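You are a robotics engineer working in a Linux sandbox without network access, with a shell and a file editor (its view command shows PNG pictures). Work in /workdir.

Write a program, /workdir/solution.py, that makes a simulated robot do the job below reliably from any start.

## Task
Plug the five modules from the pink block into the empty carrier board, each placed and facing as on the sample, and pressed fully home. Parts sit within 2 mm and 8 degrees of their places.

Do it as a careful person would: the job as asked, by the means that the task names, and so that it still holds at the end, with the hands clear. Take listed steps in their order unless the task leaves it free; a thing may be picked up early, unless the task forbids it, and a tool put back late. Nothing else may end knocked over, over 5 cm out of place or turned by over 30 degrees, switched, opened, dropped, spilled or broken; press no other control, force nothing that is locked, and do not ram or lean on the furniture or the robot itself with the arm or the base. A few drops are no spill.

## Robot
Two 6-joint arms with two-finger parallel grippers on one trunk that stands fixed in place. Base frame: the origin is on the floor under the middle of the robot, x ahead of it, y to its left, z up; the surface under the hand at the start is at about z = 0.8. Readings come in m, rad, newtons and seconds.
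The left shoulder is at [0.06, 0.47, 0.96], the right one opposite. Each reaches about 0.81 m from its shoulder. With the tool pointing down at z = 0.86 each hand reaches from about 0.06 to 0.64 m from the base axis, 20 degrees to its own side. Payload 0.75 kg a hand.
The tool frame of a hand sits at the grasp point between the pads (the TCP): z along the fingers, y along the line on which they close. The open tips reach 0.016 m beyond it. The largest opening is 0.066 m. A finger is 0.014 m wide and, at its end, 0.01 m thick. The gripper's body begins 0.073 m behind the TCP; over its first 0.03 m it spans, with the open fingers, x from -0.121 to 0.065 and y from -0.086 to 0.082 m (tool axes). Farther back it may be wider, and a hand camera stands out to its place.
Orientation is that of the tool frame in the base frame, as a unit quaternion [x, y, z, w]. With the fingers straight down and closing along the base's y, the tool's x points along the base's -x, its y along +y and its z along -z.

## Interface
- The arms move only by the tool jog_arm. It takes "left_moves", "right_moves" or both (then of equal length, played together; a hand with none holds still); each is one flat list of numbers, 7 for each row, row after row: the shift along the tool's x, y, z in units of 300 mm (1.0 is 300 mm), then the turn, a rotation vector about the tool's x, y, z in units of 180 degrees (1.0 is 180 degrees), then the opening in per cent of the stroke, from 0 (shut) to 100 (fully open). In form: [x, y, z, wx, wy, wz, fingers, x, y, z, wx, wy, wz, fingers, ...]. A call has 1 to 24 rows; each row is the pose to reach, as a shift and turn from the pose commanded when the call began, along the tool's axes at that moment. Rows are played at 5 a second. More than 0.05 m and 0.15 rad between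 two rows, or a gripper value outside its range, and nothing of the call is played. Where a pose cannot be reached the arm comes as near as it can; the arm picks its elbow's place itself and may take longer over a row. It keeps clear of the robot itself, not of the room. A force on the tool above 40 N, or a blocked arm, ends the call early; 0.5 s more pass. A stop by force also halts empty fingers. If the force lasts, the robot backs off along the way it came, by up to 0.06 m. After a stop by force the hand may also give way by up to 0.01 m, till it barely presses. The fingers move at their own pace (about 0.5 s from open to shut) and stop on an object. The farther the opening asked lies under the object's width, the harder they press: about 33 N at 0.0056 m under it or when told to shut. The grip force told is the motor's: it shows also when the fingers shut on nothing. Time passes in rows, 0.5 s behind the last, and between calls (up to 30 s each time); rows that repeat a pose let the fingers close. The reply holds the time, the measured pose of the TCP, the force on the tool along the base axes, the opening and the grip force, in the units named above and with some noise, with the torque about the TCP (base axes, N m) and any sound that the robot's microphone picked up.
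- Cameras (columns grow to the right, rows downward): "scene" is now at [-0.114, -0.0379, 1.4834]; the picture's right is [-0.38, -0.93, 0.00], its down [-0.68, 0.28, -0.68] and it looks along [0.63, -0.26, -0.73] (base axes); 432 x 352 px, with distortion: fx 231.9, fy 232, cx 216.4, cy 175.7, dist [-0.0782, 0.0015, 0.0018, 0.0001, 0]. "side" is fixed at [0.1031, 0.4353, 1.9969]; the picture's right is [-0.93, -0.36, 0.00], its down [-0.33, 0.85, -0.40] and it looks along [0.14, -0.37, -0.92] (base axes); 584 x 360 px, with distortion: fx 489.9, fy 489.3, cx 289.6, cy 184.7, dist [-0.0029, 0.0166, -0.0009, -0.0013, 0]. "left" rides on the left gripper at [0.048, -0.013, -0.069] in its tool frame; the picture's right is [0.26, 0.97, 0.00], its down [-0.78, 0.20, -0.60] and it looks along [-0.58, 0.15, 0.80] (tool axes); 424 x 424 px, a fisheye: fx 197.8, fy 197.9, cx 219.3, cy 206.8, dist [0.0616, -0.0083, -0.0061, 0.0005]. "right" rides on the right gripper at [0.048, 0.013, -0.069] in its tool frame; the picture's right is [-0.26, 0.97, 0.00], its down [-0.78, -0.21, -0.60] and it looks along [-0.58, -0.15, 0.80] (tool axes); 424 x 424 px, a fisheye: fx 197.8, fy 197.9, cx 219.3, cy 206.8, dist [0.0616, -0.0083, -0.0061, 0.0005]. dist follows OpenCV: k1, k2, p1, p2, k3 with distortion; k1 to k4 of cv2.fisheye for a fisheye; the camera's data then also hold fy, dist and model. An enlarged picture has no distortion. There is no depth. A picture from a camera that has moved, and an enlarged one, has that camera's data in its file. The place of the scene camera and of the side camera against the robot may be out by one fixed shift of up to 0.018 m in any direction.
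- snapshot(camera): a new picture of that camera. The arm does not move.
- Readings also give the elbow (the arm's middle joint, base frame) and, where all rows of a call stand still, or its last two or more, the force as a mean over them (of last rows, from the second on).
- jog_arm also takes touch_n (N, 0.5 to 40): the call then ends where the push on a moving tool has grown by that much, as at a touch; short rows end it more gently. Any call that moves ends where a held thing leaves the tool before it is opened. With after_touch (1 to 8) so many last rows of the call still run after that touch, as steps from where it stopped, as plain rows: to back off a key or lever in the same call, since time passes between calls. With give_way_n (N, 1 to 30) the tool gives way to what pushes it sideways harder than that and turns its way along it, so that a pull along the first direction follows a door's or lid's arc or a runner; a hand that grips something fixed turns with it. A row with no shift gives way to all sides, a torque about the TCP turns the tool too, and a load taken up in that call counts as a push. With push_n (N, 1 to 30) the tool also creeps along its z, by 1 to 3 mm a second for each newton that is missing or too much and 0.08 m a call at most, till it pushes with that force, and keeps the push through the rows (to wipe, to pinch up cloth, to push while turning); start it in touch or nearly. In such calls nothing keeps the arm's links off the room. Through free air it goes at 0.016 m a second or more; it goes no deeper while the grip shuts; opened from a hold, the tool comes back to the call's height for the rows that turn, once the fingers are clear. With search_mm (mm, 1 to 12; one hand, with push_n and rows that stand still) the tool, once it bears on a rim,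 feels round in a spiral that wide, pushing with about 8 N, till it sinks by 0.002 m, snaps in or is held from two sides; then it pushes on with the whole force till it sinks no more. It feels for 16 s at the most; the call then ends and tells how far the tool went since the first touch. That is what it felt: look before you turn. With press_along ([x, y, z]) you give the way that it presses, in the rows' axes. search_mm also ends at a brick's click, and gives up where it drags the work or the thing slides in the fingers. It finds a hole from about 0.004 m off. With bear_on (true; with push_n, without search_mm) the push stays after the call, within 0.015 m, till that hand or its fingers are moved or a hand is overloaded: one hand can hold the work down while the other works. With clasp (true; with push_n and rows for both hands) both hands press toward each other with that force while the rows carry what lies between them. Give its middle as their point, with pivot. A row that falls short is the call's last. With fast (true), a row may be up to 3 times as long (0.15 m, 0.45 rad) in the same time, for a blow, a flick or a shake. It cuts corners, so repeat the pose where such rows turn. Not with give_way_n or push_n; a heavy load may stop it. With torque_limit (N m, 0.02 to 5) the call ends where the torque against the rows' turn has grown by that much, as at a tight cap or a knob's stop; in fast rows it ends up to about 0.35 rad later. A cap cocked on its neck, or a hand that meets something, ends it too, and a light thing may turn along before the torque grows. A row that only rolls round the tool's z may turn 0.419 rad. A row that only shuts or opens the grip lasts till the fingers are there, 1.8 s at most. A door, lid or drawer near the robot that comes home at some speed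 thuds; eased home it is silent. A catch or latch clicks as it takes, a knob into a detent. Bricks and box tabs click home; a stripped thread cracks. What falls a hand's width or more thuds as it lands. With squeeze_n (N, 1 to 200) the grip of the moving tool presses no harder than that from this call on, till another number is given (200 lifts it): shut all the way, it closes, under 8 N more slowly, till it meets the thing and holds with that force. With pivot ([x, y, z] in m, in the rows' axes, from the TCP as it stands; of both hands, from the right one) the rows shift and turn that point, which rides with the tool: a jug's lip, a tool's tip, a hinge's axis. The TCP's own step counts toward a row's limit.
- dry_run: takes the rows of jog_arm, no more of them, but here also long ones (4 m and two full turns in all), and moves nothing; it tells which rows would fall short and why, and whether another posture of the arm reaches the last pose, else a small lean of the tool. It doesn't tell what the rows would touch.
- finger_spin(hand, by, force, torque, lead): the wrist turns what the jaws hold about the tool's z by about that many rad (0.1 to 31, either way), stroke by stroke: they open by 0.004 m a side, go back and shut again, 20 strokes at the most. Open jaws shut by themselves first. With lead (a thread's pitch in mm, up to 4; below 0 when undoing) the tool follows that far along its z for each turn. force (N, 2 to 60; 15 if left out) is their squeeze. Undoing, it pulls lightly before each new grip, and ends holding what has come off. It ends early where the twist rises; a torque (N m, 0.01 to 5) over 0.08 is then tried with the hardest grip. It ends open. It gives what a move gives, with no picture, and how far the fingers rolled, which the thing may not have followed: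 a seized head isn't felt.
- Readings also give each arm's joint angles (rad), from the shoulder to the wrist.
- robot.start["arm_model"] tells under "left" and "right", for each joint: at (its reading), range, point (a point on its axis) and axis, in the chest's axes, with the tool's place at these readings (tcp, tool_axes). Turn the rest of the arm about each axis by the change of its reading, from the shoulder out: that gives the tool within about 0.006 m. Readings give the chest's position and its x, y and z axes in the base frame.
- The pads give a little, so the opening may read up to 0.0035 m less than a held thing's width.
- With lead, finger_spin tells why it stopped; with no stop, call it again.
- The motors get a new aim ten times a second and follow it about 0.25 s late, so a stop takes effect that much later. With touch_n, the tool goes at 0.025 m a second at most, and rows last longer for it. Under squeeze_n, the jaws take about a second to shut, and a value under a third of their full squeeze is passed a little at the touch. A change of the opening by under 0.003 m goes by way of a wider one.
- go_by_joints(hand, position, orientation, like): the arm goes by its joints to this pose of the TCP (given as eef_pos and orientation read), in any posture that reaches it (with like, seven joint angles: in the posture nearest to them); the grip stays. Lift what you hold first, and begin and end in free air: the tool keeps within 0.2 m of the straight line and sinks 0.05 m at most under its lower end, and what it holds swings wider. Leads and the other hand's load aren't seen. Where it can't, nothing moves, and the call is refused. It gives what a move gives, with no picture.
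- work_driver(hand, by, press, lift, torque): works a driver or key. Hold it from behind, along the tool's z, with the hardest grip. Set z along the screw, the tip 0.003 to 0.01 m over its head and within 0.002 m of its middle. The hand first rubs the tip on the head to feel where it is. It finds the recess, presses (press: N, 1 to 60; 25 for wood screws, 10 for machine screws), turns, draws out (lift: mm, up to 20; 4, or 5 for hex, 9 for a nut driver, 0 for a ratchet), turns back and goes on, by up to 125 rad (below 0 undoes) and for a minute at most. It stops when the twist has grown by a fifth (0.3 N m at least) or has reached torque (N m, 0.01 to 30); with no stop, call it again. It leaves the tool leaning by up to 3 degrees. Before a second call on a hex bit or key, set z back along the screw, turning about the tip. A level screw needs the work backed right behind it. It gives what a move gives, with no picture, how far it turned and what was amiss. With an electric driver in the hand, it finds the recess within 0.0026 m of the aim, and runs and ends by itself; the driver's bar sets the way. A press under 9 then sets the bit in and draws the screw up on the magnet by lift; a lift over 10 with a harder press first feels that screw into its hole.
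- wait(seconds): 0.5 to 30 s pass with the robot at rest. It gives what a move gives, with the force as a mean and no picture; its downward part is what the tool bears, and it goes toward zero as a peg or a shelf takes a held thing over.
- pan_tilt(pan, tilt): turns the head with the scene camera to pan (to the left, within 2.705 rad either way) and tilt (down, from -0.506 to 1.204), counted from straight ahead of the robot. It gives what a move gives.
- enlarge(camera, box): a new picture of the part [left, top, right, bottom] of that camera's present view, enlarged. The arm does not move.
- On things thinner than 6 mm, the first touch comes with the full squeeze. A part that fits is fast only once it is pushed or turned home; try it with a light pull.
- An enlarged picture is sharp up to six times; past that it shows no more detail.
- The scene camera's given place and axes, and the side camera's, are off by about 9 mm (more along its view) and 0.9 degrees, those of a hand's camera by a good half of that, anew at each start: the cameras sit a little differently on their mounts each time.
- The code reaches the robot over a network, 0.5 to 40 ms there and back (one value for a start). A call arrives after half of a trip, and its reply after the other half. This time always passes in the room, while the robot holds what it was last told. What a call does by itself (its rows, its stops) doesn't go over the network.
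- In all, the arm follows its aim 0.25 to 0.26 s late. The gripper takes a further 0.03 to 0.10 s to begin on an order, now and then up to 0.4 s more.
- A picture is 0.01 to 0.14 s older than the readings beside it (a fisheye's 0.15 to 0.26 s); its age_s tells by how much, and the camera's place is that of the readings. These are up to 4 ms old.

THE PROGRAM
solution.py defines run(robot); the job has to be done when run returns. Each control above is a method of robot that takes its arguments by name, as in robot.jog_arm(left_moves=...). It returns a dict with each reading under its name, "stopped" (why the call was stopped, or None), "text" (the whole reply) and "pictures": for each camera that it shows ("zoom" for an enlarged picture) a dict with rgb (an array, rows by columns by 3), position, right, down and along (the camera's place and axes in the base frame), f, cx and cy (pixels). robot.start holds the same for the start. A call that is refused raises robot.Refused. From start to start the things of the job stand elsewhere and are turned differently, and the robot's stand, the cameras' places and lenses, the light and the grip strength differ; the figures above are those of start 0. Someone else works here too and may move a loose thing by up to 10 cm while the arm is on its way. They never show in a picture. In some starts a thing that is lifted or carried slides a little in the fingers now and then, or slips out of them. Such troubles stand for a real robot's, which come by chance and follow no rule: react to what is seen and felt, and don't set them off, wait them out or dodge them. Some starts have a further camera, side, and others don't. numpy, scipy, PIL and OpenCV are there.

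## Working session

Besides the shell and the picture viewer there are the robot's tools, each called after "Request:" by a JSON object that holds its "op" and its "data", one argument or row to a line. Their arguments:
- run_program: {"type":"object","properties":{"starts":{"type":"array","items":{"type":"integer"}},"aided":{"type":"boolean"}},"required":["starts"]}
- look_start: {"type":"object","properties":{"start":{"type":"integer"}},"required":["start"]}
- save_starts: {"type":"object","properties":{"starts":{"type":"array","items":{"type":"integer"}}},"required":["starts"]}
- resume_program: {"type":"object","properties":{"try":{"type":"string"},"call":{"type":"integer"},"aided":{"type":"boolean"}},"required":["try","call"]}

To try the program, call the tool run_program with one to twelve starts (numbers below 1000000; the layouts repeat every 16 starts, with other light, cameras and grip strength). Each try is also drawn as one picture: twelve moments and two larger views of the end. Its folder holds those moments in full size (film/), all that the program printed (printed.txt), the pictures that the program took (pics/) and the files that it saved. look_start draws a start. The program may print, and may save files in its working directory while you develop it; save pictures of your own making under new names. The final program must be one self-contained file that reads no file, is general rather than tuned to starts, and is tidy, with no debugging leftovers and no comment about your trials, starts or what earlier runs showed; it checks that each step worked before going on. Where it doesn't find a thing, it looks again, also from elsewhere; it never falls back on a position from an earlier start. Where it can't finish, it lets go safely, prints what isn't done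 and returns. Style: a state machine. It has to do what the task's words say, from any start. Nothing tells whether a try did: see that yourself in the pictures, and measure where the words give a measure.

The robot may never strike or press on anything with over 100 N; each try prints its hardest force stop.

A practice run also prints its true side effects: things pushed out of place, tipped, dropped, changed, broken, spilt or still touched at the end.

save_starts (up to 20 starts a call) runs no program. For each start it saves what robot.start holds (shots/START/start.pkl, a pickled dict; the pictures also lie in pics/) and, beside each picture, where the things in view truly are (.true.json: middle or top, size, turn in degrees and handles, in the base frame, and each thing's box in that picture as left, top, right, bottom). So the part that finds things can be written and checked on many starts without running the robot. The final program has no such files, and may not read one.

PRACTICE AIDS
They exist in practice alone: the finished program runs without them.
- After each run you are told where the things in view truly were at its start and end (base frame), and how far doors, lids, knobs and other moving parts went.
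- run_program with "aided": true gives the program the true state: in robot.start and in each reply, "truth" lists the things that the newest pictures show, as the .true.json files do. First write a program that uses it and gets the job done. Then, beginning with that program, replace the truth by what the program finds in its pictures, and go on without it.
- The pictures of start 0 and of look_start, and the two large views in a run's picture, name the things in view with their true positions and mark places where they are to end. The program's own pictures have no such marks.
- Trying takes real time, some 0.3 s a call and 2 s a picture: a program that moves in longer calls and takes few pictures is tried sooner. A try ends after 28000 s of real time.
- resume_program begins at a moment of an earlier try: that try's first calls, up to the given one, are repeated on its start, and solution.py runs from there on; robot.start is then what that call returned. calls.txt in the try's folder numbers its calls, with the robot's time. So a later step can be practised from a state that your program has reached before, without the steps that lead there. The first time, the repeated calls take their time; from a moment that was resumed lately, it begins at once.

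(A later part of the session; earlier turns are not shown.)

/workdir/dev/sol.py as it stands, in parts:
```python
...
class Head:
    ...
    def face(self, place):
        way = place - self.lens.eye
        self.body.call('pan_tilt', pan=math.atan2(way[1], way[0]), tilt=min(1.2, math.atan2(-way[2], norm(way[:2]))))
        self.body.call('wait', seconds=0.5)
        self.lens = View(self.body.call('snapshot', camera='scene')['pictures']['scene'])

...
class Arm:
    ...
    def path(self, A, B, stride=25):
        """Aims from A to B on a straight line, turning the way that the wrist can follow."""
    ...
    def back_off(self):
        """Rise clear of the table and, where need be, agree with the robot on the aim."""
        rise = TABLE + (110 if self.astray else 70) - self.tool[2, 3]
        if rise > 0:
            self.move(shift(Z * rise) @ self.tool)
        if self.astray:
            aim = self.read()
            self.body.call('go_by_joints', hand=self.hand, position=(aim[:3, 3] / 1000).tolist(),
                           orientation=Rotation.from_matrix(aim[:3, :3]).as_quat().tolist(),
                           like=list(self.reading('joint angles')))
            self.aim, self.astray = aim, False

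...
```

```bash
cd /workdir && cat src/50_job.py
```

```text
# ---------------------------------------------------------------- the job

ENTRY = SOCKET_TOP + PLUG_END - SEATED      # a module's height over its seat when the plug meets the socket's rim
TRAVEL_HEIGHT = 100
# Where to look: for the boards, on the table before the robot; for the modules, round the pink block.
SURVEY_PLACES = [(400, 30), (400, 250), (400, -200), (550, 30)]
SEARCH_PLACES = [(0, 20), (-170, 20), (150, 20), (-100, 190), (100, 190), (-330, 60), (310, 40)]


class State(Enum):
    """Each state's value names the method of Job that does its work and gives the next state."""
    SURVEY = 'survey'
    CALIBRATE = 'calibrate'
    READ_SAMPLE = 'read_sample'
    SEARCH = 'search'
    PLAN = 'plan'
    APPROACH = 'approach'
    GRASP = 'grasp'
    CARRY = 'carry'
    ALIGN = 'align'
    PLUG_IN = 'plug_in'
    SET_DOWN = 'set_down'
    PUT_BACK = 'put_back'
    RELEASE = 'release'
    INSPECT = 'inspect'
    RECOVER = 'recover'
    FINAL_CHECK = 'final_check'
    DONE = 'done'


class Job:
    MOST_STEPS = 400
    MOST_SETBACKS = 10      # for one module, or for getting ready

    def __init__(self, robot):
        self.body = Body(robot)
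        self.head = Head(self.body)
        self.arms = [Arm(self.body, hand) for hand in ('left', 'right')]
        self.bench = Bench()
        self.move = None                                    # the move under way
        self.held = None                                    # its module's pose in the tool frame, while gripped
        self.origin = None                                  # the tool's pose when it took the module
        self.goal = None                                    # the tool's pose that puts the module in its place
        self.looks = 0                                      # hovers since the last try at a grasp
        self.misses = 0                                     # setbacks with the present grip
        self.setbacks = Counter()
        self.failures = {module: [] for module in MODULES}  # hand and tool pose of grasps not to be repeated
        self.refuted = {module: [] for module in MODULES}   # places where a module seemed to be, and was not

    def run(self):
        state = State.SURVEY
        for _ in range(self.MOST_STEPS):
            try:
                state = getattr(self, state.value)()
            except (Setback, ValueError, cv2.error) as setback:     # the latter: a fit with nothing to go by
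                subject = self.move.module if self.move else None
                print(f'{state.value}{f" ({subject.name})" if subject else ""}: {setback}')
                self.setbacks[subject] += 1
                state = State.RECOVER
            if state is State.DONE or max(self.setbacks.values(), default=0) > 2 * self.MOST_SETBACKS:
                break
        self.finish()

    def pending(self):
        """The modules that are neither mounted nor given up."""
        return [m for m in MODULES if m not in self.bench.mounted and self.setbacks[m] < self.MOST_SETBACKS]

    def missing(self):
        return [module for module in self.pending() if module not in self.bench.loose]

    def planner(self, module, bench):
        return Planner(bench, self.arms, module, bench.loose[module], self.failures[module])

    def make_way(self, arm=None):
        for other in self.arms:
            if other is not arm:
                other.park()

    def hand_views(self, place, distance, radius, arms=None):
        """Pictures of the place from one viewpoint after another, each unlike the earlier ones."""
        for arm in arms or sorted(self.arms, key=lambda arm: norm(arm.shoulder - place)):
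            poses = arm.viewpoints(place, [distance])
            if len(poses) < 12:
                poses = arm.viewpoints(place, [distance, 1.5 * distance, 2 * distance])
            if not poses:
                continue
            postures = arm.joints_for(np.array(poses)) * (3, 3, 3, 2, 2, 0.7)
            novelty = 100 - norm(postures - postures.mean(0))
            for _ in range(min(7, len(poses))):
                choice = novelty.argmax()
                novelty = np.minimum(novelty, norm(postures - postures[choice]))
                self.make_way(arm)
                arm.travel(poses[choice], 120, FULL_GAP)
                yield arm.look(place, radius)

    # -- getting ready

    def survey(self):
        """With the scene camera, find the carrier, the sample, the pink block and, to keep clear of it, the tray."""
        for arm in self.arms:
            arm.back_off()
        self.make_way()
        bench = self.bench
        place = np.array([*SURVEY_PLACES[self.setbacks[None] % len(SURVEY_PLACES)], TABLE])
        self.head.face(place)
        wide = self.head.look(place, 400)
        if bench.carrier is None:
            bench.carrier = self.find_flat(wide, place, BOARD, BOARD_TOP, 'carrier')
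        wide.screens = [(BOARD, bench.carrier)]
        if bench.sample is None:
            bench.sample = self.find_flat(wide, bench.carrier[:3, 3], SAMPLE, BOARD_TOP, 'sample')
        wide.screens.append((SAMPLE_SPACE, bench.sample))
        if bench.block is None:
            bench.block = self.find_flat(wide, bench.carrier[:3, 3], BLOCK, BLOCK_TOP, 'pink block')
        with suppress(Setback):
            bench.tray = self.find_flat(wide, bench.block[:3, 3], TRAY, TRAY_TOP, 'tray')
        return State.CALIBRATE

    def find_flat(self, wide, place, shape, top, name):
        """The pose of a level thing with its face that high over the table, sought round the place in a wide view."""
        level, tried = TABLE + top + shape.middle[2], []
        for _, guess in match(wide, shape, np.array([*place[:2], level]), UPRIGHT, 320, round(shape.radius / 3.4)):
            middle = at_height(wide, apply(guess, shape.middle), level)
            if len(tried) < 3 and all(norm(middle - other) > 50 for other in tried):
                tried.append(middle)
                view = self.head.look(middle, 115)
                fit = fit_resting(view, shape, middle, UPRIGHT, 30, 2)
                if fit.edges > 0.68 and fit.colours > 0.45:
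                    return frame(turn(Z * heading(fit.pose)), at_height(view, fit.pose[:3, 3], TABLE + top))
        raise Setback(f'the {name} does not show where it seemed to be')

    def calibrate(self):
        """Find each hand's fingers in its camera, then learn the arm's errors from views of the carrier."""
        carrier = self.bench.carrier
        for arm in self.arms:
            if arm.mount is arm.given_mount:
                self.find_fingers(arm)
            if len(arm.sightings) >= 3:
                continue
            for view in self.hand_views(carrier[:3, 3], 230, 115, [arm]):
                turns = [turn(Z * yaw * DEG) @ carrier[:3, :3] for yaw in (-7, 0, 7)]
                fit = fit_resting(view, BOARD, carrier[:3, 3], turns, 60, 1)
                if fit.edges > 0.7 and fit.doubt < 1:
                    miss = offset(carrier, fit.pose)
                    arm.learn(view, fit.pose, carrier)
                    if len(arm.sightings) >= 3 and norm(miss[:3]) < 2.5 and norm(miss[3:]) < 0.6 * DEG:
                        break
            if len(arm.sightings) < 3:
                raise Setback(f'the {arm.hand} camera did not find the carrier')
        return State.READ_SAMPLE

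    def find_fingers(self, arm):
        mounts = []
        self.make_way(arm)
        for x, y, opening in ((400, 250, 55), (400, 250, 30), (450, 150, 45), (380, 80, 35), (480, 330, 50)):
            arm.travel(frame(pointing(0), (x, arm.side * y, TABLE + 170)), 130, opening)
            view = arm.look(apply(arm.tool, (0, 0, -3)), opening / 2 + 22)
            view.screens = []
            fit = fit_fingers(view, finger_shape(arm.gap), view.tool)
            if fit.edges > 0.7:
                mount = inv(fit.pose) @ view.pose
                for other in mounts:
                    if norm(offset(*map(inv, (mount, other)))[:3]) < 2:
                        arm.mount = moved(mount, offset(mount, other) / 2)
                        return
                mounts.append(mount)
        raise Setback(f'the {arm.hand} camera did not find its fingers')

    def read_sample(self):
        """See which way each module faces on the sample."""
        bench, evidence = self.bench, np.zeros(len(MODULES))
        middle = apply(bench.sample, SAMPLE.middle)
        for view in self.hand_views(middle, 200, 100):
            fit = fit_resting(view, SAMPLE, middle, [bench.sample[:3, :3]], 20, 1)
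            if fit.edges < 0.6:
                continue
            bench.sample = levelled(fit.pose)
            evidence += [right_way_round(view, module.shape, fit.pose @ module.seat()) for module in MODULES]
            if np.abs(evidence).min() > 0.1:
                bench.facing = {m: 0.0 if e > 0 else math.pi for m, e in zip(MODULES, evidence)}
                return State.SEARCH
        raise Setback('the modules on the sample could not be made out')

    # -- finding and choosing

    def search(self):
        """Look for the modules whose place is not known: with the scene camera, then from nearby with the hands."""
        bench = self.bench
        self.make_way()
        view = self.head.look(bench.block[:3, 3], 200)
        if not self.follow_block(view):
            with suppress(Setback):
                bench.block = self.find_flat(view, bench.block[:3, 3], BLOCK, BLOCK_TOP, 'pink block')
        row = unit(bench.block[:3, 3] - bench.carrier[:3, 3]) * (1, 1, 0)
        places = [bench.block[:3, 3] + across * row + ahead * np.cross(Z, row) for across, ahead in SEARCH_PLACES]
        scene_views = ((self.head.look(place, 150), place) for place in places)
        hand_views = ((view, place) for first in (0, 1) for place in places
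                      for view in itertools.islice(self.hand_views(place, 250, 160), first, first + 1))
        likely = []
        for count, (view, place) in enumerate(itertools.chain(scene_views, hand_views)):
            likely += self.candidates(view, place)
            for score, module, pose in sorted(likely, key=lambda candidate: -candidate[0]):
                free = all(norm(pose[:2, 3] - other[:2, 3]) > 16 for _, other in bench.modules())
                if module in self.missing() and free and score > 0.76 - 0.02 * count:
                    bench.loose[module] = pose
            if not self.missing():
                return State.PLAN
        for module in self.missing():
            print(f'search: the {module.name} module is not to be seen')
            self.setbacks[module] += self.MOST_SETBACKS // 2
        return State.PLAN

    def candidates(self, view, place):
        """(score, module, pose) for whatever looks like a missing module in the picture."""
        bench, found = self.bench, []
        view.screens += [(SAMPLE_SPACE, bench.sample)] + bench.modules()
        relief = Relief([(BOARD, bench.carrier), (BLOCK, bench.block)])
        floors = [(spot, min(relief.at(spot), TABLE + BOARD_TOP)) for spot in spots(view, place, 190, 22)]
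        floors = [(at_height(view, spot, floor + PLUG_END), floor) for spot, floor in floors]
        for module in self.missing():
            rough = [match(view, module.shape, spot, ROUGH, 14, 20)[0] for spot, _ in floors]
            scores = [score + 0.3 * painted(view, module, pose) for score, pose in rough]
            for index in np.argsort(scores)[::-1][:4]:
                floor = floors[index][1]
                fit = identify(view, module, apply(rough[index][1], module.shape.middle), 12, floor)
                if fit is None or view.shows(apply(fit.pose, module.shape.corners)).mean() < 0.7:
                    continue
                middle = apply(fit.pose, module.shape.middle)
                pose = shift(at_height(view, middle, floor + module.shape.height(fit.pose)) - middle) @ fit.pose
                refuted = sum(norm(pose[:2, 3] - other) < 15 for other in self.refuted[module])
                pale = max(0, 0.7 - painted(view, module, fit.pose))
                found.append((fit.score - 0.08 * refuted - 0.25 * pale, module, pose))
                if found[-1][0] > 0.76:
                    break
        return found

    def plan(self):
        """Choose the next move, an easy one if there is a choice."""
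        bench, last = self.bench, self.move and self.move.arm
        self.move = None
        moves = [self.planner(module, bench).easiest() for module in self.pending() if module in bench.loose]
        ranks = [(self.rank(move) + 2 * (move.arm is not last), move) for move in moves]
        if not ranks:
            return State.SEARCH if self.pending() else State.FINAL_CHECK
        rank, move = min(ranks, key=lambda pair: pair[0])
        if np.isinf(rank):
            print(f'plan: the {move.module.name} module is out of reach')
            self.setbacks[move.module] += 2
            self.refuted[move.module].append(bench.loose.pop(move.module)[:2, 3])
            return State.PLAN
        self.move = move
        return State.APPROACH

    def rank(self, move):
        """Early come modules whose seat lies between two others, or that mounted ones would hinder; tall ones late."""
        bench, module = self.bench, move.module
        sides = {np.sign(m.socket[0] - module.socket[0]) for m in MODULES if m.socket[1] == module.socket[1]}
        rank = move.cost + 2 * self.setbacks[module] + module.shape.corners[:, 2].max() / 10 - 9 * (len(sides) == 3)
        seats = [bench.seat(other)[:2, 3] for other in self.pending() if other is not module]
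        if np.isfinite(move.cost) and any(norm(seat - bench.loose[module][:2, 3]) < 80 for seat in seats):
            later = self.planner(module, bench.without_others(module)).easiest()
            rank -= 3 * np.clip(later.cost - move.cost, 0, 30)
        return rank

    # -- taking a module

    def approach(self):
        """Hover over the module, see exactly how it lies, and fit the grasp to that."""
        bench, arm, module, grasp = self.bench, self.move.arm, self.move.module, self.move.grasp
        pose = bench.loose[module]
        tool = pose @ grasp['pose']
        self.make_way(arm)
        rise = max(30, apply(pose, module.shape.corners)[:, 2].max() + TIP + 12 - tool[2, 3])
        arm.travel(shift(Z * rise) @ tool, TRAVEL_HEIGHT, grasp['width'] + 14)
        self.failures[module].append((arm.hand, tool))
        self.look_at(arm, module, pose)
        self.failures[module].pop()
        self.looks += 1
        move = self.planner(module, bench).move(arm, keep=tool)
        if np.isinf(move.cost) or move.cost > self.move.cost + 4 * self.looks:
            return State.PLAN
        self.move = move
        change = offset(tool, bench.loose[module] @ move.grasp['pose'])
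        near = norm(change[:2]) < 15 and norm(change[3:]) < 16 * DEG
        return State.GRASP if near or self.looks > 3 else State.APPROACH

    def look_at(self, arm, module, expected):
        """Find the module near the expected pose with the hand's camera, and the pink block if it is beside it."""
        bench, middle = self.bench, apply(expected, module.shape.middle)
        view = arm.look(middle, module.shape.radius + 28)
        view.screens += bench.modules(but=module)
        fit = identify(view, module, middle, 18, middle[2] - module.shape.height(expected), expected)
        if fit is None:
            self.refuted[module].append(expected[:2, 3])
            raise Setback('the module is not where it was')
        bench.loose[module] = fit.pose
        view.screens.append((module.shape, fit.pose))
        self.follow_block(view)

    def follow_block(self, view):
        """Correct the pink block's pose by its edges, as it gets nudged; tells whether they showed."""
        fit = fit_edges(view, BLOCK, self.bench.block, (24, 12, 6, 3, 2), leeway=SLIDING)
        if fit.edges > 0.55:
            self.bench.block = frame(turn(Z * heading(fit.pose)), (*fit.pose[:2, 3], TABLE + BLOCK_TOP))
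        return fit.edges > 0.55

    def grasp(self):
        """Go down round the module and close on it."""
        arm, module, grasp = self.move.arm, self.move.module, self.move.grasp
        pose = self.bench.loose[module]
        tool = pose @ grasp['pose']
        self.failures[module].append((arm.hand, tool))
        self.looks = 0
        arm.opening = min(FULL_GAP, grasp['width'] + 2 * grasp['room'])
        above = shift(Z * (grasp['depth'] + 6)) @ tool
        if arm.lower(above, 9) > 2:
            raise Setback('the fingers were held up above the module')
        arm.centre(above, 1.2)
        short = arm.lower(tool, 4.5)
        if short > max(grasp['depth'] - 3, min(1.0 + 0.3 * len(self.failures[module]), 2.0)):
            raise Setback(f'the fingers were held up {short:.1f} mm above the grasp')
        arm.grip(0)
        if not self.gripping():
            raise Setback(f'the fingers closed to {arm.gap:.1f} mm')
        self.failures[module].pop()
        self.held = inv(arm.tool) @ pose
        self.held[1, 3] = 0
        self.origin, self.misses = arm.tool, 0
        del self.bench.loose[module]
        return State.CARRY

    def gripping(self):
        gap, grasp = self.move.arm.gap, self.move.grasp
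        if not grasp['exact']:
            return gap > 3
        return grasp['width'] - 4 < gap < min(grasp['width'] + 3, grasp['span'] + 1.5)

    # -- bringing it to its place

    def destination(self):
        return self.bench.seat(self.move.module) if self.move.rest is None else self.bench.block @ self.move.rest

    def carry(self):
        """Carry the module, no higher than the things on the way ask, to just over its destination."""
        arm = self.move.arm
        hover = shift(Z * (ENTRY + 12 if self.move.rest is None else 16)) @ self.destination() @ inv(self.held)
        way = np.linspace(arm.tool[:3, 3], hover[:3, 3], 40)
        highest = Relief(self.bench.things()).at(way, 45).max() - TABLE
        arm.travel(hover, max(highest, 32) + 38)
        if not self.gripping():
            raise Setback('the module left the fingers')
        self.goal = self.destination() @ inv(self.held)
        return State.ALIGN if self.move.grasp['exact'] else State.SET_DOWN

    def align(self):
        """See in one picture how the module sits in the fingers and where its destination is."""
        bench, move, arm, module = self.bench, self.move, self.move.arm, self.move.module
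        place = self.destination()
        view = arm.look((place[:3, 3] + apply(arm.tool, self.held[:3, 3])) / 2 - 5 * Z, 62)
        pose = self.fit_held(view)
        self.held = inv(view.tool) @ pose
        grasps = np.array([move.grasp, move.grasp])
        grasps['pose'][1] = inv(self.held)
        slip = offset(inv(move.grasp['pose']), self.held)
        planner = Planner(bench, self.arms, module, pose)
        meant, actual = planner.effort(arm, place[None], grasps)[0]
        if norm(slip[:3]) > 5 or norm(slip[3:]) > 7 * DEG or actual > meant + 10:
            better = planner.best(arm, grasps[1:], np.zeros(1))
            if np.isfinite(better.cost):
                self.move = better
                return State.CARRY
        view.screens += [(module.shape, pose)] + bench.modules()
        if move.rest is None:
            board = fit_edges(view, BOARD, bench.carrier, CLOSING, leeway=FIXED)
            if board.edges < 0.6:
                raise Setback('the carrier does not show under the module')
            self.goal = board.pose @ module.seat(bench.facing[module]) @ inv(self.held)
            return State.PLUG_IN
        if not self.follow_block(view):
            raise Setback('the pink block does not show under the module')
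        self.goal = place @ inv(self.held)
        return State.SET_DOWN

    def fit_held(self, view):
        shape, expected = self.move.module.shape, view.tool @ self.held
        fit = fit_edges(view, shape, expected, CLOSING, leeway=(6, 6, 6, 0.1, 0.1, 0.1))
        if fit.edges < 0.85:
            turns = [turn(view.tool[:3, 1] * a * DEG) @ expected[:3, :3] for a in range(-48, 49, 8)]
            guesses = match(view, shape, apply(expected, shape.middle), turns, 14)
            slipped = max((fit_edges(view, shape, T, CLOSING) for _, T in guesses[:3]), key=lambda other: other.edges)
            fit = slipped if slipped.edges > fit.edges + 0.1 else fit
        if fit.edges < 0.6:
            raise Setback('the module does not show in the fingers')
        return fit.pose

    def plug_in(self):
        """Steer the plug into the socket, let the socket guide it, and press until it snaps home."""
        arm, goal = self.move.arm, self.goal
        above = shift(Z * (ENTRY + 2.5)) @ goal
        arm.lower(above, 4)
        arm.centre(above, 0.7)
        self.body.sounds.clear()
        line = goal
        for _ in range(24):
            arm.steer(shift(Z * (arm.height_over(line) - 2.2)) @ line)
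            snapped = any('snap' in sound or 'click' in sound for sound in self.body.sounds)
            entered = snapped or arm.height_over(goal) < ENTRY - 2.5
            if entered and line is goal:
                line = frame(goal[:3, :3], arm.tool[:3, 3])
            if arm.push - arm.friction > (12 if snapped else 24 if entered else 14):
                break
        if not entered:
            raise Setback('the plug bears on the rim of the socket')
        if not snapped and arm.height_over(goal) > 0.5:
            raise Setback('the module did not snap home')
        return State.RELEASE

    def set_down(self):
        """Stand the module on the pink block, for another grasp."""
        arm = self.move.arm
        arm.lower(shift(Z * 4) @ self.goal, 6)
        arm.centre(shift(Z * 4) @ self.goal, 2)
        if arm.lower(shift(-Z * 8) @ self.goal, 2) < 1:
            raise Setback('the module did not meet the pink block')
        return State.RELEASE

    def put_back(self):
        """Give up this grip: stand the module where it was taken from."""
        arm = self.move.arm
        arm.travel(shift(Z * 20) @ self.origin, TRAVEL_HEIGHT)
        arm.lower(self.origin, 4)
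        self.release()
        return self.start_over()

    def release(self):
        """Let the module go, and rise."""
        self.bench.loose[self.move.module] = self.move.arm.tool @ self.held
        self.open_wide()
        self.move.arm.move(shift(Z * 45) @ self.move.arm.tool)
        return State.INSPECT

    def open_wide(self):
        """Open past the module's outermost edges, so that it is free to settle."""
        arm, grasp = self.move.arm, self.move.grasp
        self.held = None
        arm.grip(max(grasp['span'], arm.gap) + 2 * grasp['room'])

    def inspect(self):
        """See that the module has stayed as it was put."""
        bench, arm, module = self.bench, self.move.arm, self.move.module
        if self.move.rest is not None:
            self.failures[module].append((arm.hand, self.origin))
            self.look_at(arm, module, bench.loose[module])
            return State.PLAN
        place = bench.seat(module)[:3, 3]
        further = itertools.islice(self.hand_views(place, 160, 75, [arm]), 2)
        if not any(self.sits_home(view, module) for view in itertools.chain([arm.look(place, 65)], further)):
            raise Setback('the module does not sit home')
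        del bench.loose[module]
        bench.mounted[module] = module.seat(bench.facing[module])
        return State.PLAN

    def sits_home(self, view, module):
        """Whether the picture shows the module right down in its socket, and facing as on the sample."""
        bench, shape, seat = self.bench, module.shape, module.seat(self.bench.facing[module])
        others = bench.modules(but=module)
        board = fit_edges(view, BOARD, bench.carrier, CLOSING, others + [(shape, bench.carrier @ seat)], FIXED)
        fit = fit_edges(view, shape, board.pose @ seat, (8, 6, 3, 2), others, (2, 2, 2, 0.05, 0.05, 0.05))
        miss = offset(board.pose @ seat, fit.pose)
        seen = board.edges > 0.6 and fit.edges > 0.6 and right_way_round(view, shape, fit.pose) > -0.03
        return seen and norm(miss[:2]) < 1.8 and miss[2] < 1.2 and norm(miss[3:]) < 5 * DEG

    # -- setbacks and the end

    def recover(self):
        """Back off; go on with the module if it is still in the fingers, else look for it anew."""
        if self.move is None:
            for arm in self.arms:
                arm.back_off()
            if self.setbacks[None] >= self.MOST_SETBACKS:
                return State.DONE
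            return State.SEARCH if self.bench.facing else State.SURVEY
        arm = self.move.arm
        self.body.call('wait', seconds=1)
        if self.held is not None and self.gripping():
            arm.back_off()
            self.misses += 1
            return State.CARRY if self.misses < (4 if self.move.rest is None else 2) else State.PUT_BACK
        if arm.opening == 0:
            self.open_wide()
        arm.back_off()
        return self.start_over()

    def start_over(self):
        self.bench.loose.pop(self.move.module, None)
        self.held = self.move = None
        return State.SEARCH

    def final_check(self):
        """See once more that all the modules sit home."""
        bench = self.bench
        doubted = list(bench.mounted)
        for view in itertools.islice(self.hand_views(apply(bench.carrier, (0, 5, 12)), 180, 85), 4):
            doubted = [module for module in doubted if not self.sits_home(view, module)]
            if not doubted:
                return State.DONE
        for module in doubted:
            print(f'final_check: the {module.name} module does not sit home')
            self.setbacks[module] += 2
            del bench.mounted[module]
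        return State.PLAN

    def finish(self):
        try:
            if self.held is not None:
                self.put_back()
            self.make_way()
        except Setback as setback:
            print(f'finish: {setback}')
        left = [module.name for module in MODULES if module not in self.bench.mounted]
        print(f'Not plugged in: {", ".join(left)}.' if left else 'All five modules are plugged in as on the sample.')


def run(robot):
    Job(robot).run()
```

```bash
cd /workdir && ls runs/022_start3138/pics | grep png | tr '\n' ' '; echo; awk '{printf "%s:%s:%s ", $1,$2,$4}' runs/022_start3138/calls.txt | sed 's/jog_arm/j/g; s/go_by_joints/G/g; s/enlarge/E/g; s/snapshot/S/g; s/wait/w/g; s/pan_tilt/P/g' | fold -w 220; echo; cat dev/show.py
```

```text
000_left.png 000_right.png 000_scene.png 000_side.png 008_scene.png 009_zoom.png 010_zoom.png 011_zoom.png 012_zoom.png 013_zoom.png 015_zoom.png 018_zoom.png 020_zoom.png 024_zoom.png 028_zoom.png 032_zoom.png 038_zoom.png 042_zoom.png 044_zoom.png 047_zoom.png 051_zoom.png 057_zoom.png 061_zoom.png 065_zoom.png 069_zoom.png 070_zoom.png 074_zoom.png 087_zoom.png 088_zoom.png 091_zoom.png 101_zoom.png 120_zoom.png 123_zoom.png 137_zoom.png 162_zoom.png 167_zoom.png 179_zoom.png 209_zoom.png 230_zoom.png 234_zoom.png 247_zoom.png 258_zoom.png 263_zoom.png 272_zoom.png 295_zoom.png 299_zoom.png 314_zoom.png 326_zoom.png 330_zoom.png 341_zoom.png 356_zoom.png 358_zoom.png 361_zoom.png 365_zoom.png 370_zoom.png 373_zoom.png 374_zoom.png 375_zoom.png 376_zoom.png 377_zoom.png 379_zoom.png 380_zoom.png 381_zoom.png 383_zoom.png 388_zoom.png 391_zoom.png 415_zoom.png 420_zoom.png 434_zoom.png 439_zoom.png 453_zoom.png 454_zoom.png 457_zoom.png 469_zoom.png 481_zoom.png 486_zoom.png 497_zoom.png 512_zoom.png 514_zoom.png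 518_zoom.png 522_zoom.png 526_zoom.png 
1:0.8:G 2:1.5:G 3:5.0:j 4:8.5:j 5:9.6:P 6:10.6:w 7:10.6:S 8:10.6:E 9:10.8:E 10:11.2:E 11:11.7:E 12:11.9:E 13:14.6:j 14:14.6:E 15:15.9:j 16:15.9:E 17:18.1:j 18:18.1:E 19:23.5:j 20:24.4:j 21:24.4:E 22:29.9:j 23:33.8:j 24:3
3.8:E 25:39.2:j 26:43.1:j 27:43.1:E 28:48.6:j 29:53.9:j 30:54.8:j 31:54.8:E 32:59.9:j 33:62.8:j 34:62.8:E 35:64.0:j 36:64.0:E 37:67.7:j 38:67.7:E 39:73.1:j 40:74.0:j 41:74.0:E 42:79.4:j 43:84.7:j 44:85.6:j 45:85.6:E 46:9
0.9:j 47:93.4:j 48:93.4:E 49:99.0:j 50:100.1:j 51:100.1:E 52:105.7:j 53:107.8:j 54:107.8:E 55:107.9:E 56:121.8:j 57:123.3:j 58:123.3:E 59:125.3:j 60:126.0:j 61:127.0:j 62:127.7:j 63:128.4:j 64:129.1:j 65:130.6:w 66:131.9
:j 67:137.2:j 68:138.9:j 69:138.9:E 70:138.9:E 71:150.0:j 72:150.0:E 73:151.3:j 74:152.0:j 75:152.8:j 76:153.5:j 77:154.2:j 78:154.9:j 79:156.2:j 80:159.3:j 81:159.3:E 82:160.3:j 83:161.0:j 84:161.7:j 85:162.4:j 86:163.1
:j 87:163.8:j 88:164.5:j 89:165.2:j 90:165.9:j 91:166.6:j 92:167.3:j 93:168.2:j 94:168.9:j 95:169.6:j 96:170.3:j 97:171.6:j 98:172.9:j 99:172.9:E 100:180.8:j 101:180.8:E 102:183.1:j 103:184.0:j 104:184.7:j 105:185.4:j 10
6:186.1:j 107:186.8:j 108:188.1:j 109:189.6:j 110:191.1:w 111:192.6:j 112:193.4:G 113:196.5:j 114:196.5:E 115:197.5:j 116:198.2:j 117:198.9:j 118:199.6:j 119:200.3:j 120:201.0:j 121:201.7:j 122:202.4:j 123:203.2:j 124:20
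3.9:j 125:204.6:j 126:205.3:j 127:206.0:j 128:206.7:j 129:207.4:j 130:208.1:j 131:208.8:j 132:209.5:j 133:210.2:j 134:210.9:j 135:212.0:j 136:213.3:j 137:213.3:E 138:223.3:j 139:228.6:j 140:229.7:j 141:229.7:E 142:231.5:
j 143:232.2:j 144:232.9:j 145:233.6:j 146:234.3:j 147:235.0:j 148:235.7:j 149:236.4:j 150:237.7:j 151:241.4:j 152:241.4:E 153:242.7:j 154:243.4:j 155:244.2:j 156:244.9:j 157:245.7:j 158:246.4:j 159:247.1:j 160:247.8:j 16
1:248.5:j 162:249.2:j 163:249.9:j 164:250.6:j 165:251.3:j 166:252.0:j 167:252.7:j 168:253.4:j 169:254.1:j 170:254.8:j 171:255.5:j 172:256.2:j 173:256.9:j 174:257.6:j 175:258.4:j 176:259.1:j 177:259.8:j 178:261.3:w 179:26
2.8:j 180:264.3:j 181:264.3:E 182:265.4:j 183:266.1:j 184:266.8:j 185:267.5:j 186:268.2:j 187:268.9:j 188:269.6:j 189:270.4:j 190:271.1:j 191:271.8:j 192:272.5:j 193:273.3:j 194:274.0:j 195:274.7:j 196:275.4:j 197:276.1:
j 198:276.8:j 199:278.1:j 200:279.4:j 201:279.4:E 202:290.2:j 203:290.9:j 204:290.9:E 205:295.4:j 206:296.3:j 207:297.0:j 208:297.7:j 209:298.4:j 210:299.1:j 211:299.8:j 212:300.6:j 213:301.2:j 214:302.6:j 215:305.9:j 21
6:305.9:E 217:307.5:j 218:308.2:j 219:308.9:j 220:309.6:j 221:310.3:j 222:311.0:j 223:311.7:j 224:312.4:j 225:313.7:j 226:315.0:j 227:315.0:E 228:322.3:j 229:324.4:j 230:329.7:j 231:329.7:E 232:331.6:j 233:332.3:j 234:33
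3.0:j 235:333.8:j 236:334.5:j 237:335.8:j 238:339.9:j 239:339.9:E 240:341.5:j 241:342.3:j 242:343.0:j 243:343.7:j 244:344.4:j 245:345.1:j 246:345.8:j 247:346.5:j 248:347.2:j 249:347.9:j 250:348.6:j 251:349.3:j 252:350.0:
j 253:350.7:j 254:351.4:j 255:352.1:j 256:352.8:j 257:353.5:j 258:354.2:j 259:355.1:j 260:356.4:j 261:357.7:j 262:357.7:E 263:365.7:j 264:369.8:j 265:369.8:E 266:375.1:j 267:375.8:j 268:376.5:j 269:377.2:j 270:377.9:j 27
1:378.6:j 272:379.3:j 273:380.0:j 274:380.7:j 275:381.4:j 276:382.1:j 277:383.4:j 278:386.9:j 279:387.0:E 280:388.0:j 281:388.8:j 282:389.5:j 283:390.2:j 284:390.9:j 285:391.6:j 286:392.3:j 287:393.0:j 288:393.7:j 289:39
5.0:j 290:396.3:j 291:396.3:E 292:402.2:j 293:407.4:j 294:407.4:E 295:409.2:j 296:409.9:j 297:410.7:j 298:411.4:j 299:412.1:j 300:412.8:j 301:413.5:j 302:414.2:j 303:415.5:j 304:418.4:j 305:418.4:E 306:419.3:j 307:420.1:
j 308:420.8:j 309:421.4:j 310:422.2:j 311:422.9:j 312:423.6:j 313:424.3:j 314:425.0:j 315:425.7:j 316:426.4:j 317:427.7:j 318:429.0:j 319:429.0:E 320:431.9:j 321:431.9:E 322:437.6:j 323:438.9:j 324:438.9:E 325:444.4:j 32
6:449.7:j 327:451.2:j 328:451.2:E 329:456.6:j 330:461.9:j 331:463.2:j 332:463.2:E 333:468.7:j 334:472.0:j 335:472.0:E 336:472.1:E 337:475.5:E 338:478.4:E 339:482.2:E 340:485.6:E 341:490.2:E 342:494.0:E 343:501.8:j 344:50
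1.8:E 345:515.3:j 346:520.6:j 347:522.3:j 348:522.3:E 349:538.6:j 350:540.5:j 351:540.5:E 352:547.4:j 353:548.3:j 354:549.0:j 355:549.7:j 356:550.4:j 357:551.1:j 358:552.4:j 359:555.2:j 360:555.9:j 361:556.6:j 362:557.3:
j 363:558.0:j 364:558.7:j 365:559.5:j 366:560.2:j 367:560.9:j 368:561.6:j 369:562.3:j 370:563.0:j 371:563.7:j 372:565.0:j 373:566.3:j 374:566.3:E 375:579.7:j 376:580.4:j 377:585.5:j 378:585.5:E 379:594.2:j 380:595.2:j 38
1:595.9:j 382:596.6:j 383:597.3:j 384:598.0:j 385:598.7:j 386:599.4:j 387:600.1:j 388:600.8:j 389:602.1:j 390:607.4:j 391:610.1:j 392:610.1:E 393:611.8:w 394:612.9:j 395:614.5:j 396:614.5:E 397:616.1:w 398:617.2:j 399:62
2.5:j 400:625.4:j 401:626.1:j 402:626.8:j 403:627.5:j 404:628.2:j 405:628.9:j 406:629.6:j 407:631.0:j 408:632.2:j 409:637.6:j 410:637.6:E 411:637.6:E 412:650.1:j 413:650.1:E 414:657.9:j 415:658.6:j 416:659.3:j 417:660.0:
j 418:661.0:j 419:661.7:j 420:662.4:j 421:663.1:j 422:664.4:j 423:669.7:j 424:673.0:j 425:673.0:E 426:673.9:j 427:674.6:j 428:675.3:j 429:676.1:j 430:676.9:j 431:677.5:j 432:678.2:j 433:679.0:j 434:679.7:j 435:681.0:j 43
6:682.3:j 437:682.3:E 438:688.8:j 439:689.5:j 440:694.8:j 441:694.8:E 442:696.8:j 443:697.5:j 444:698.2:j 445:698.9:j 446:699.6:j 447:700.3:j 448:701.0:j 449:701.7:j 450:703.0:j 451:706.2:j 452:706.2:E 453:707.1:j 454:70
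7.8:j 455:708.6:j 456:709.3:j 457:710.0:j 458:710.9:j 459:711.6:j 460:712.3:j 461:713.0:j 462:713.7:j 463:714.4:j 464:715.1:j 465:716.4:j 466:717.7:j 467:717.7:E 468:720.8:j 469:720.8:E 470:726.8:j 471:728.1:j 472:728.1:
E 473:733.6:j 474:738.9:j 475:740.2:j 476:740.2:E 477:745.7:j 478:751.0:j 479:752.5:j 480:752.5:E 481:758.0:j 482:761.2:j 
from dbg import *
import sys
SH={'board':BOARD,'sample':SAMPLE,'block':BLOCK,'tray':TRAY,**{m.colour:m.shape for m in MODULES}}
def pictures(run):
    """{call number: (picture, notes, last readings, stack)}"""
    L=log(run);out={};n=-1;cur=None;last=L[0][2]
    for name,k,r,t in L:
        if name!='note':n+=1
        if 'left_eef_pos' in r:last=r
        if name=='enlarge':cur=out[n]=(r['pictures']['zoom'],[],last,t,k['camera'])
        if name=='note' and cur:cur[1].append((t,k))
    return out
def view_of(p):
    pic,ns,last,t,cam=p;v=View(pic)
    for kind,k in ns:
        if 'cam' in k:v.pose=k['cam']
        if cam!='scene' and k.get('screens'):v.tool=k['screens'][0];v.screens=[(finger_shape(1000*last[cam+'_finger_gap'],75),v.tool)]
    return v
if __name__=='__main__':
    ims=[]
    for arg in sys.argv[1:]:
        if '_' in arg:P=pictures(arg);continue
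        for n in (P if arg=='all' else [min(k for k in P if k>=int(arg))]):
            v=view_of(P[n]);items={k['name']:(SH[k['name']],k['pose']) for kind,k in P[n][1] if kind=='fit' and k['name'] in SH}
            ims.append(draw(v,list(items.values()),0.5 if arg=='all' else 1,'%d %s'%(n,' '.join('%s%.2f'%(k['name'][:3],k.get('edges',0)) for _,k in P[n][1] if 'name' in k))))
    mosaic('t',ims,8 if 'all' in sys.argv else 3)
```

```bash
cd /workdir && cat > dev/mos.py <<'EOF'
import sys,cv2,numpy as np
run=sys.argv[1];ims=[]
for n in sys.argv[2:]:
    im=cv2.imread(f'/workdir/runs/{run}/pics/{int(n):03d}_zoom.png');im=cv2.resize(im,(424,424))
    cv2.putText(im,n,(5,20),0,0.7,(0,255,255),2);ims.append(im)
while len(ims)%3:ims.append(np.zeros_like(ims[0]))
cv2.imwrite('/workdir/v/t.png',np.vstack([np.hstack(ims[i:i+3]) for i in range(0,len(ims),3)]))
EOF
python3 dev/mos.py 022_start3138 74 87 91 101 120 123 137 162 167 && cp v/t.png v/t1.png && python3 dev/mos.py 022_start3138 326 330 341 356 358 361 365 370 383 388 391 415 && cp v/t.png v/t2.png
```

```text
(no output)
```

View /workdir/v/t1.png

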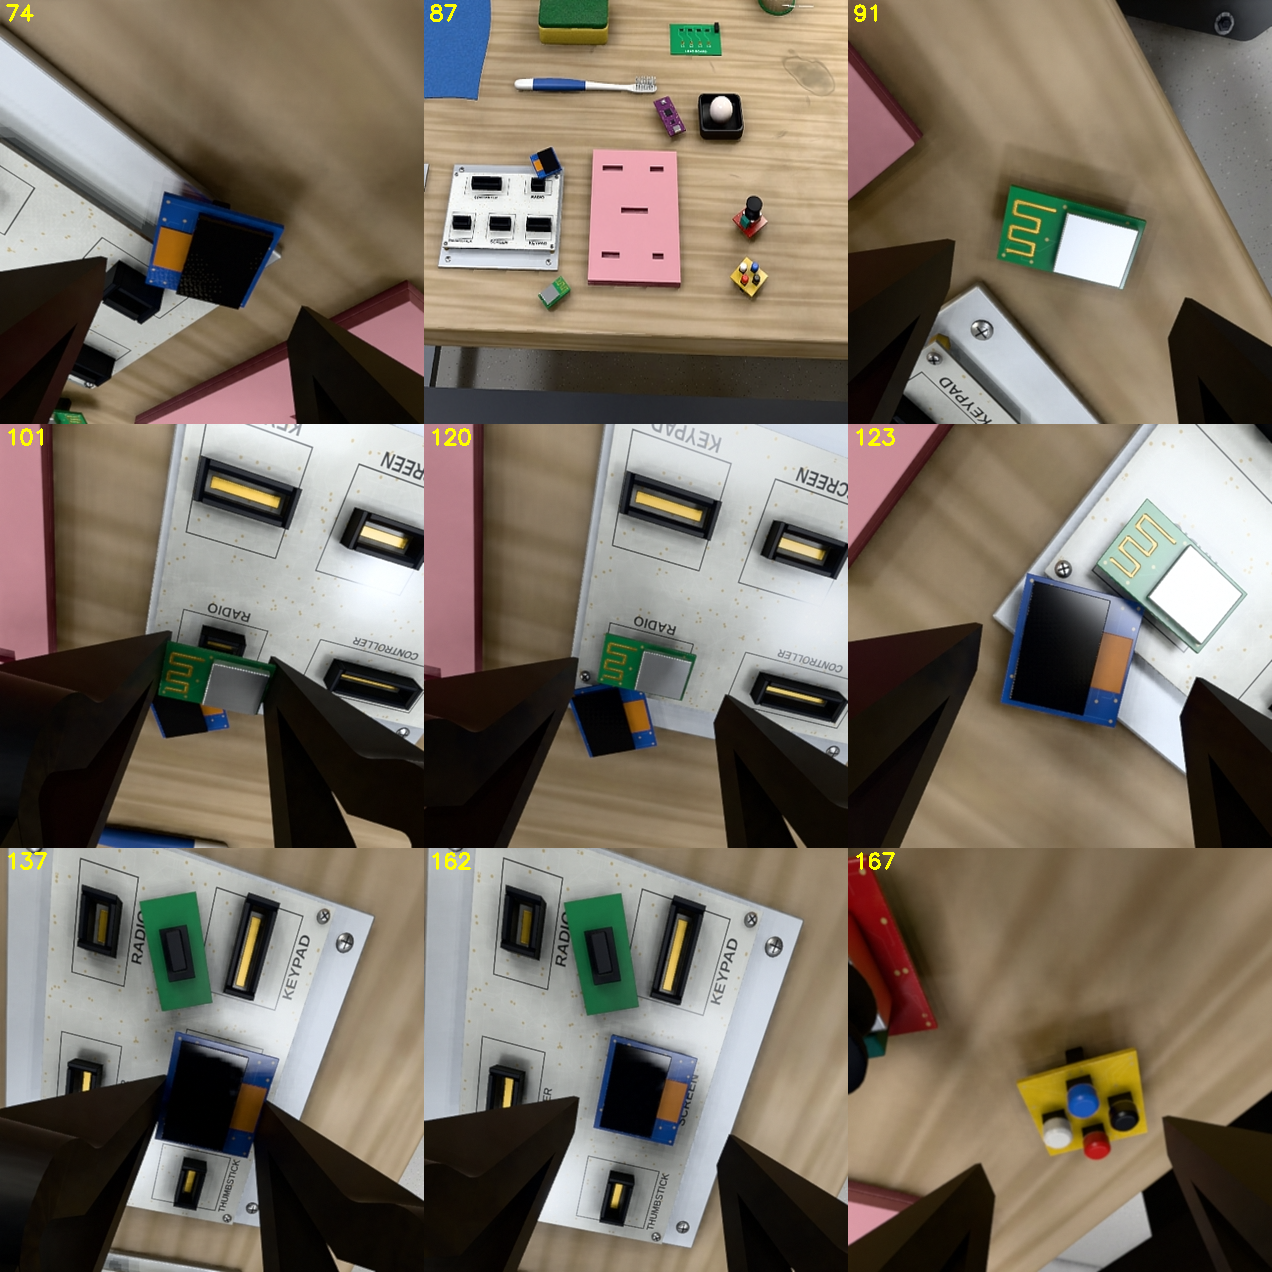

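View /workdir/v/t2.png

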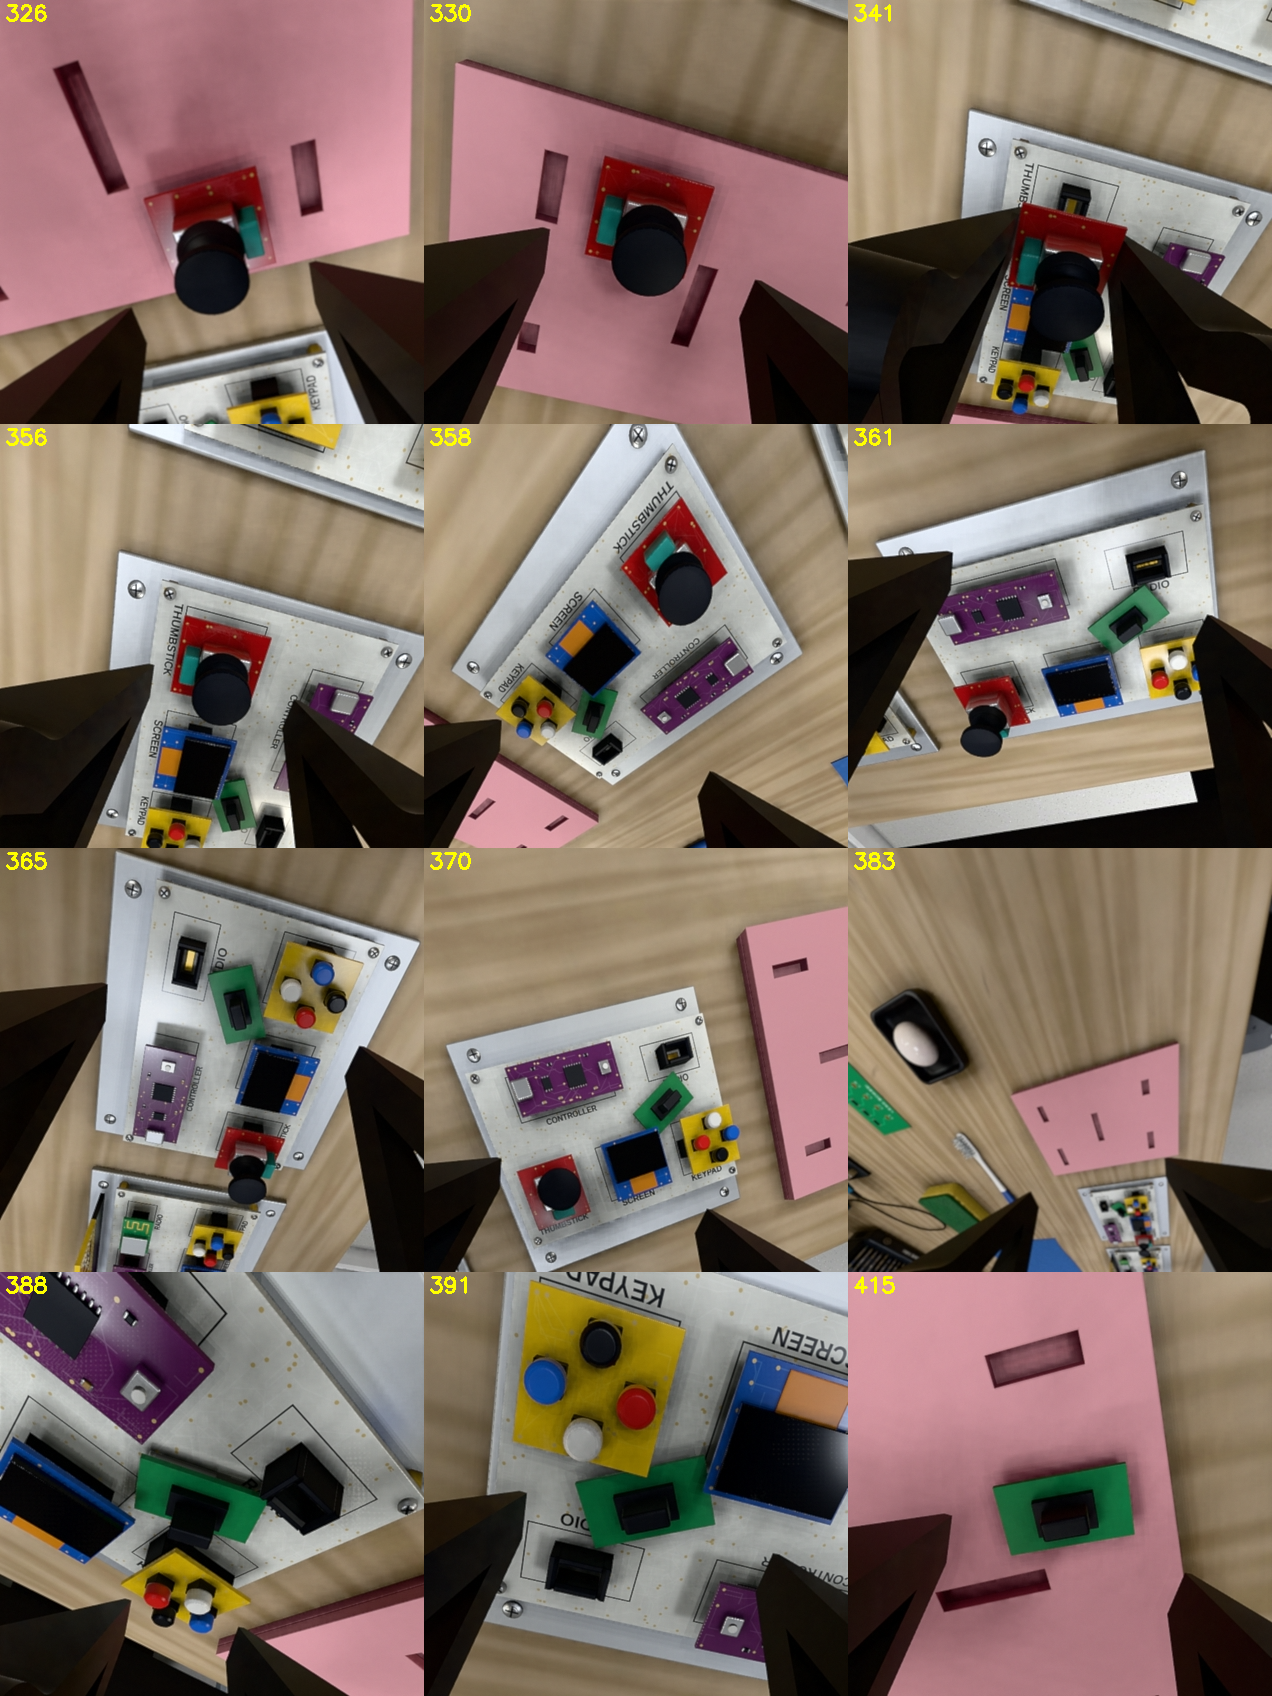

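```bash
cd /workdir && ls runs/022_start11097/pics | grep png | sed 's/_zoom.png//' | tr '\n' ' '; echo; ls runs/022_start5412/pics | grep png | sed 's/_zoom.png//' | tr '\n' ' '; cat > dev/mosall.py <<'EOF'
import sys,cv2,glob,os,numpy as np
run=sys.argv[1];lo,hi=int(sys.argv[2]),int(sys.argv[3]);ims=[]
for p in sorted(glob.glob(f'/workdir/runs/{run}/pics/*_zoom.png'),key=lambda p:int(os.path.basename(p).split('_')[0])):
    n=int(os.path.basename(p).split('_')[0])
    if lo<=n<=hi:
        im=cv2.resize(cv2.imread(p),(200,200),interpolation=cv2.INTER_AREA);cv2.putText(im,str(n),(3,14),0,0.5,(0,255,255),2);ims.append(im)
while len(ims)%8:ims.append(np.zeros_like(ims[0]))
cv2.imwrite('/workdir/v/t.png',np.vstack([np.hstack(ims[i:i+8]) for i in range(0,len(ims),8)]))
EOF
python3 dev/mosall.py 022_start11097 70 900
```

```text
000_left.png 000_right.png 000_scene.png 000_side.png 008_scene.png 009 010 011 012 013 015 018 020 023 025 030 033 035 038 042 048 052 056 059 060 064 078 090 094 106 108 117 120 130 169 207 211 226 228 239 241 251 253 256 258 284 289 302 312 314 326 348 353 366 378 381 382 383 387 398 409 412 422 435 441 450 474 478 492 502 506 519 531 535 536 537 538 539 540 541 544 555 566 569 581 593 596 615 619 644 647 649 
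000_left.png 000_right.png 000_scene.png 000_side.png 009_scene.png 010 011 012 013 014 016 019 021 025 031 036 039 041 045 049 053 058 062 065 066 067 069 070 075 091 116 120 134 145 150 161 192 196 206 220 224 236 238 259 277 279 291 294 304 309 318 321 332 335 346 358 363 377 399 404 420 422 436 440 453 476 480 
```

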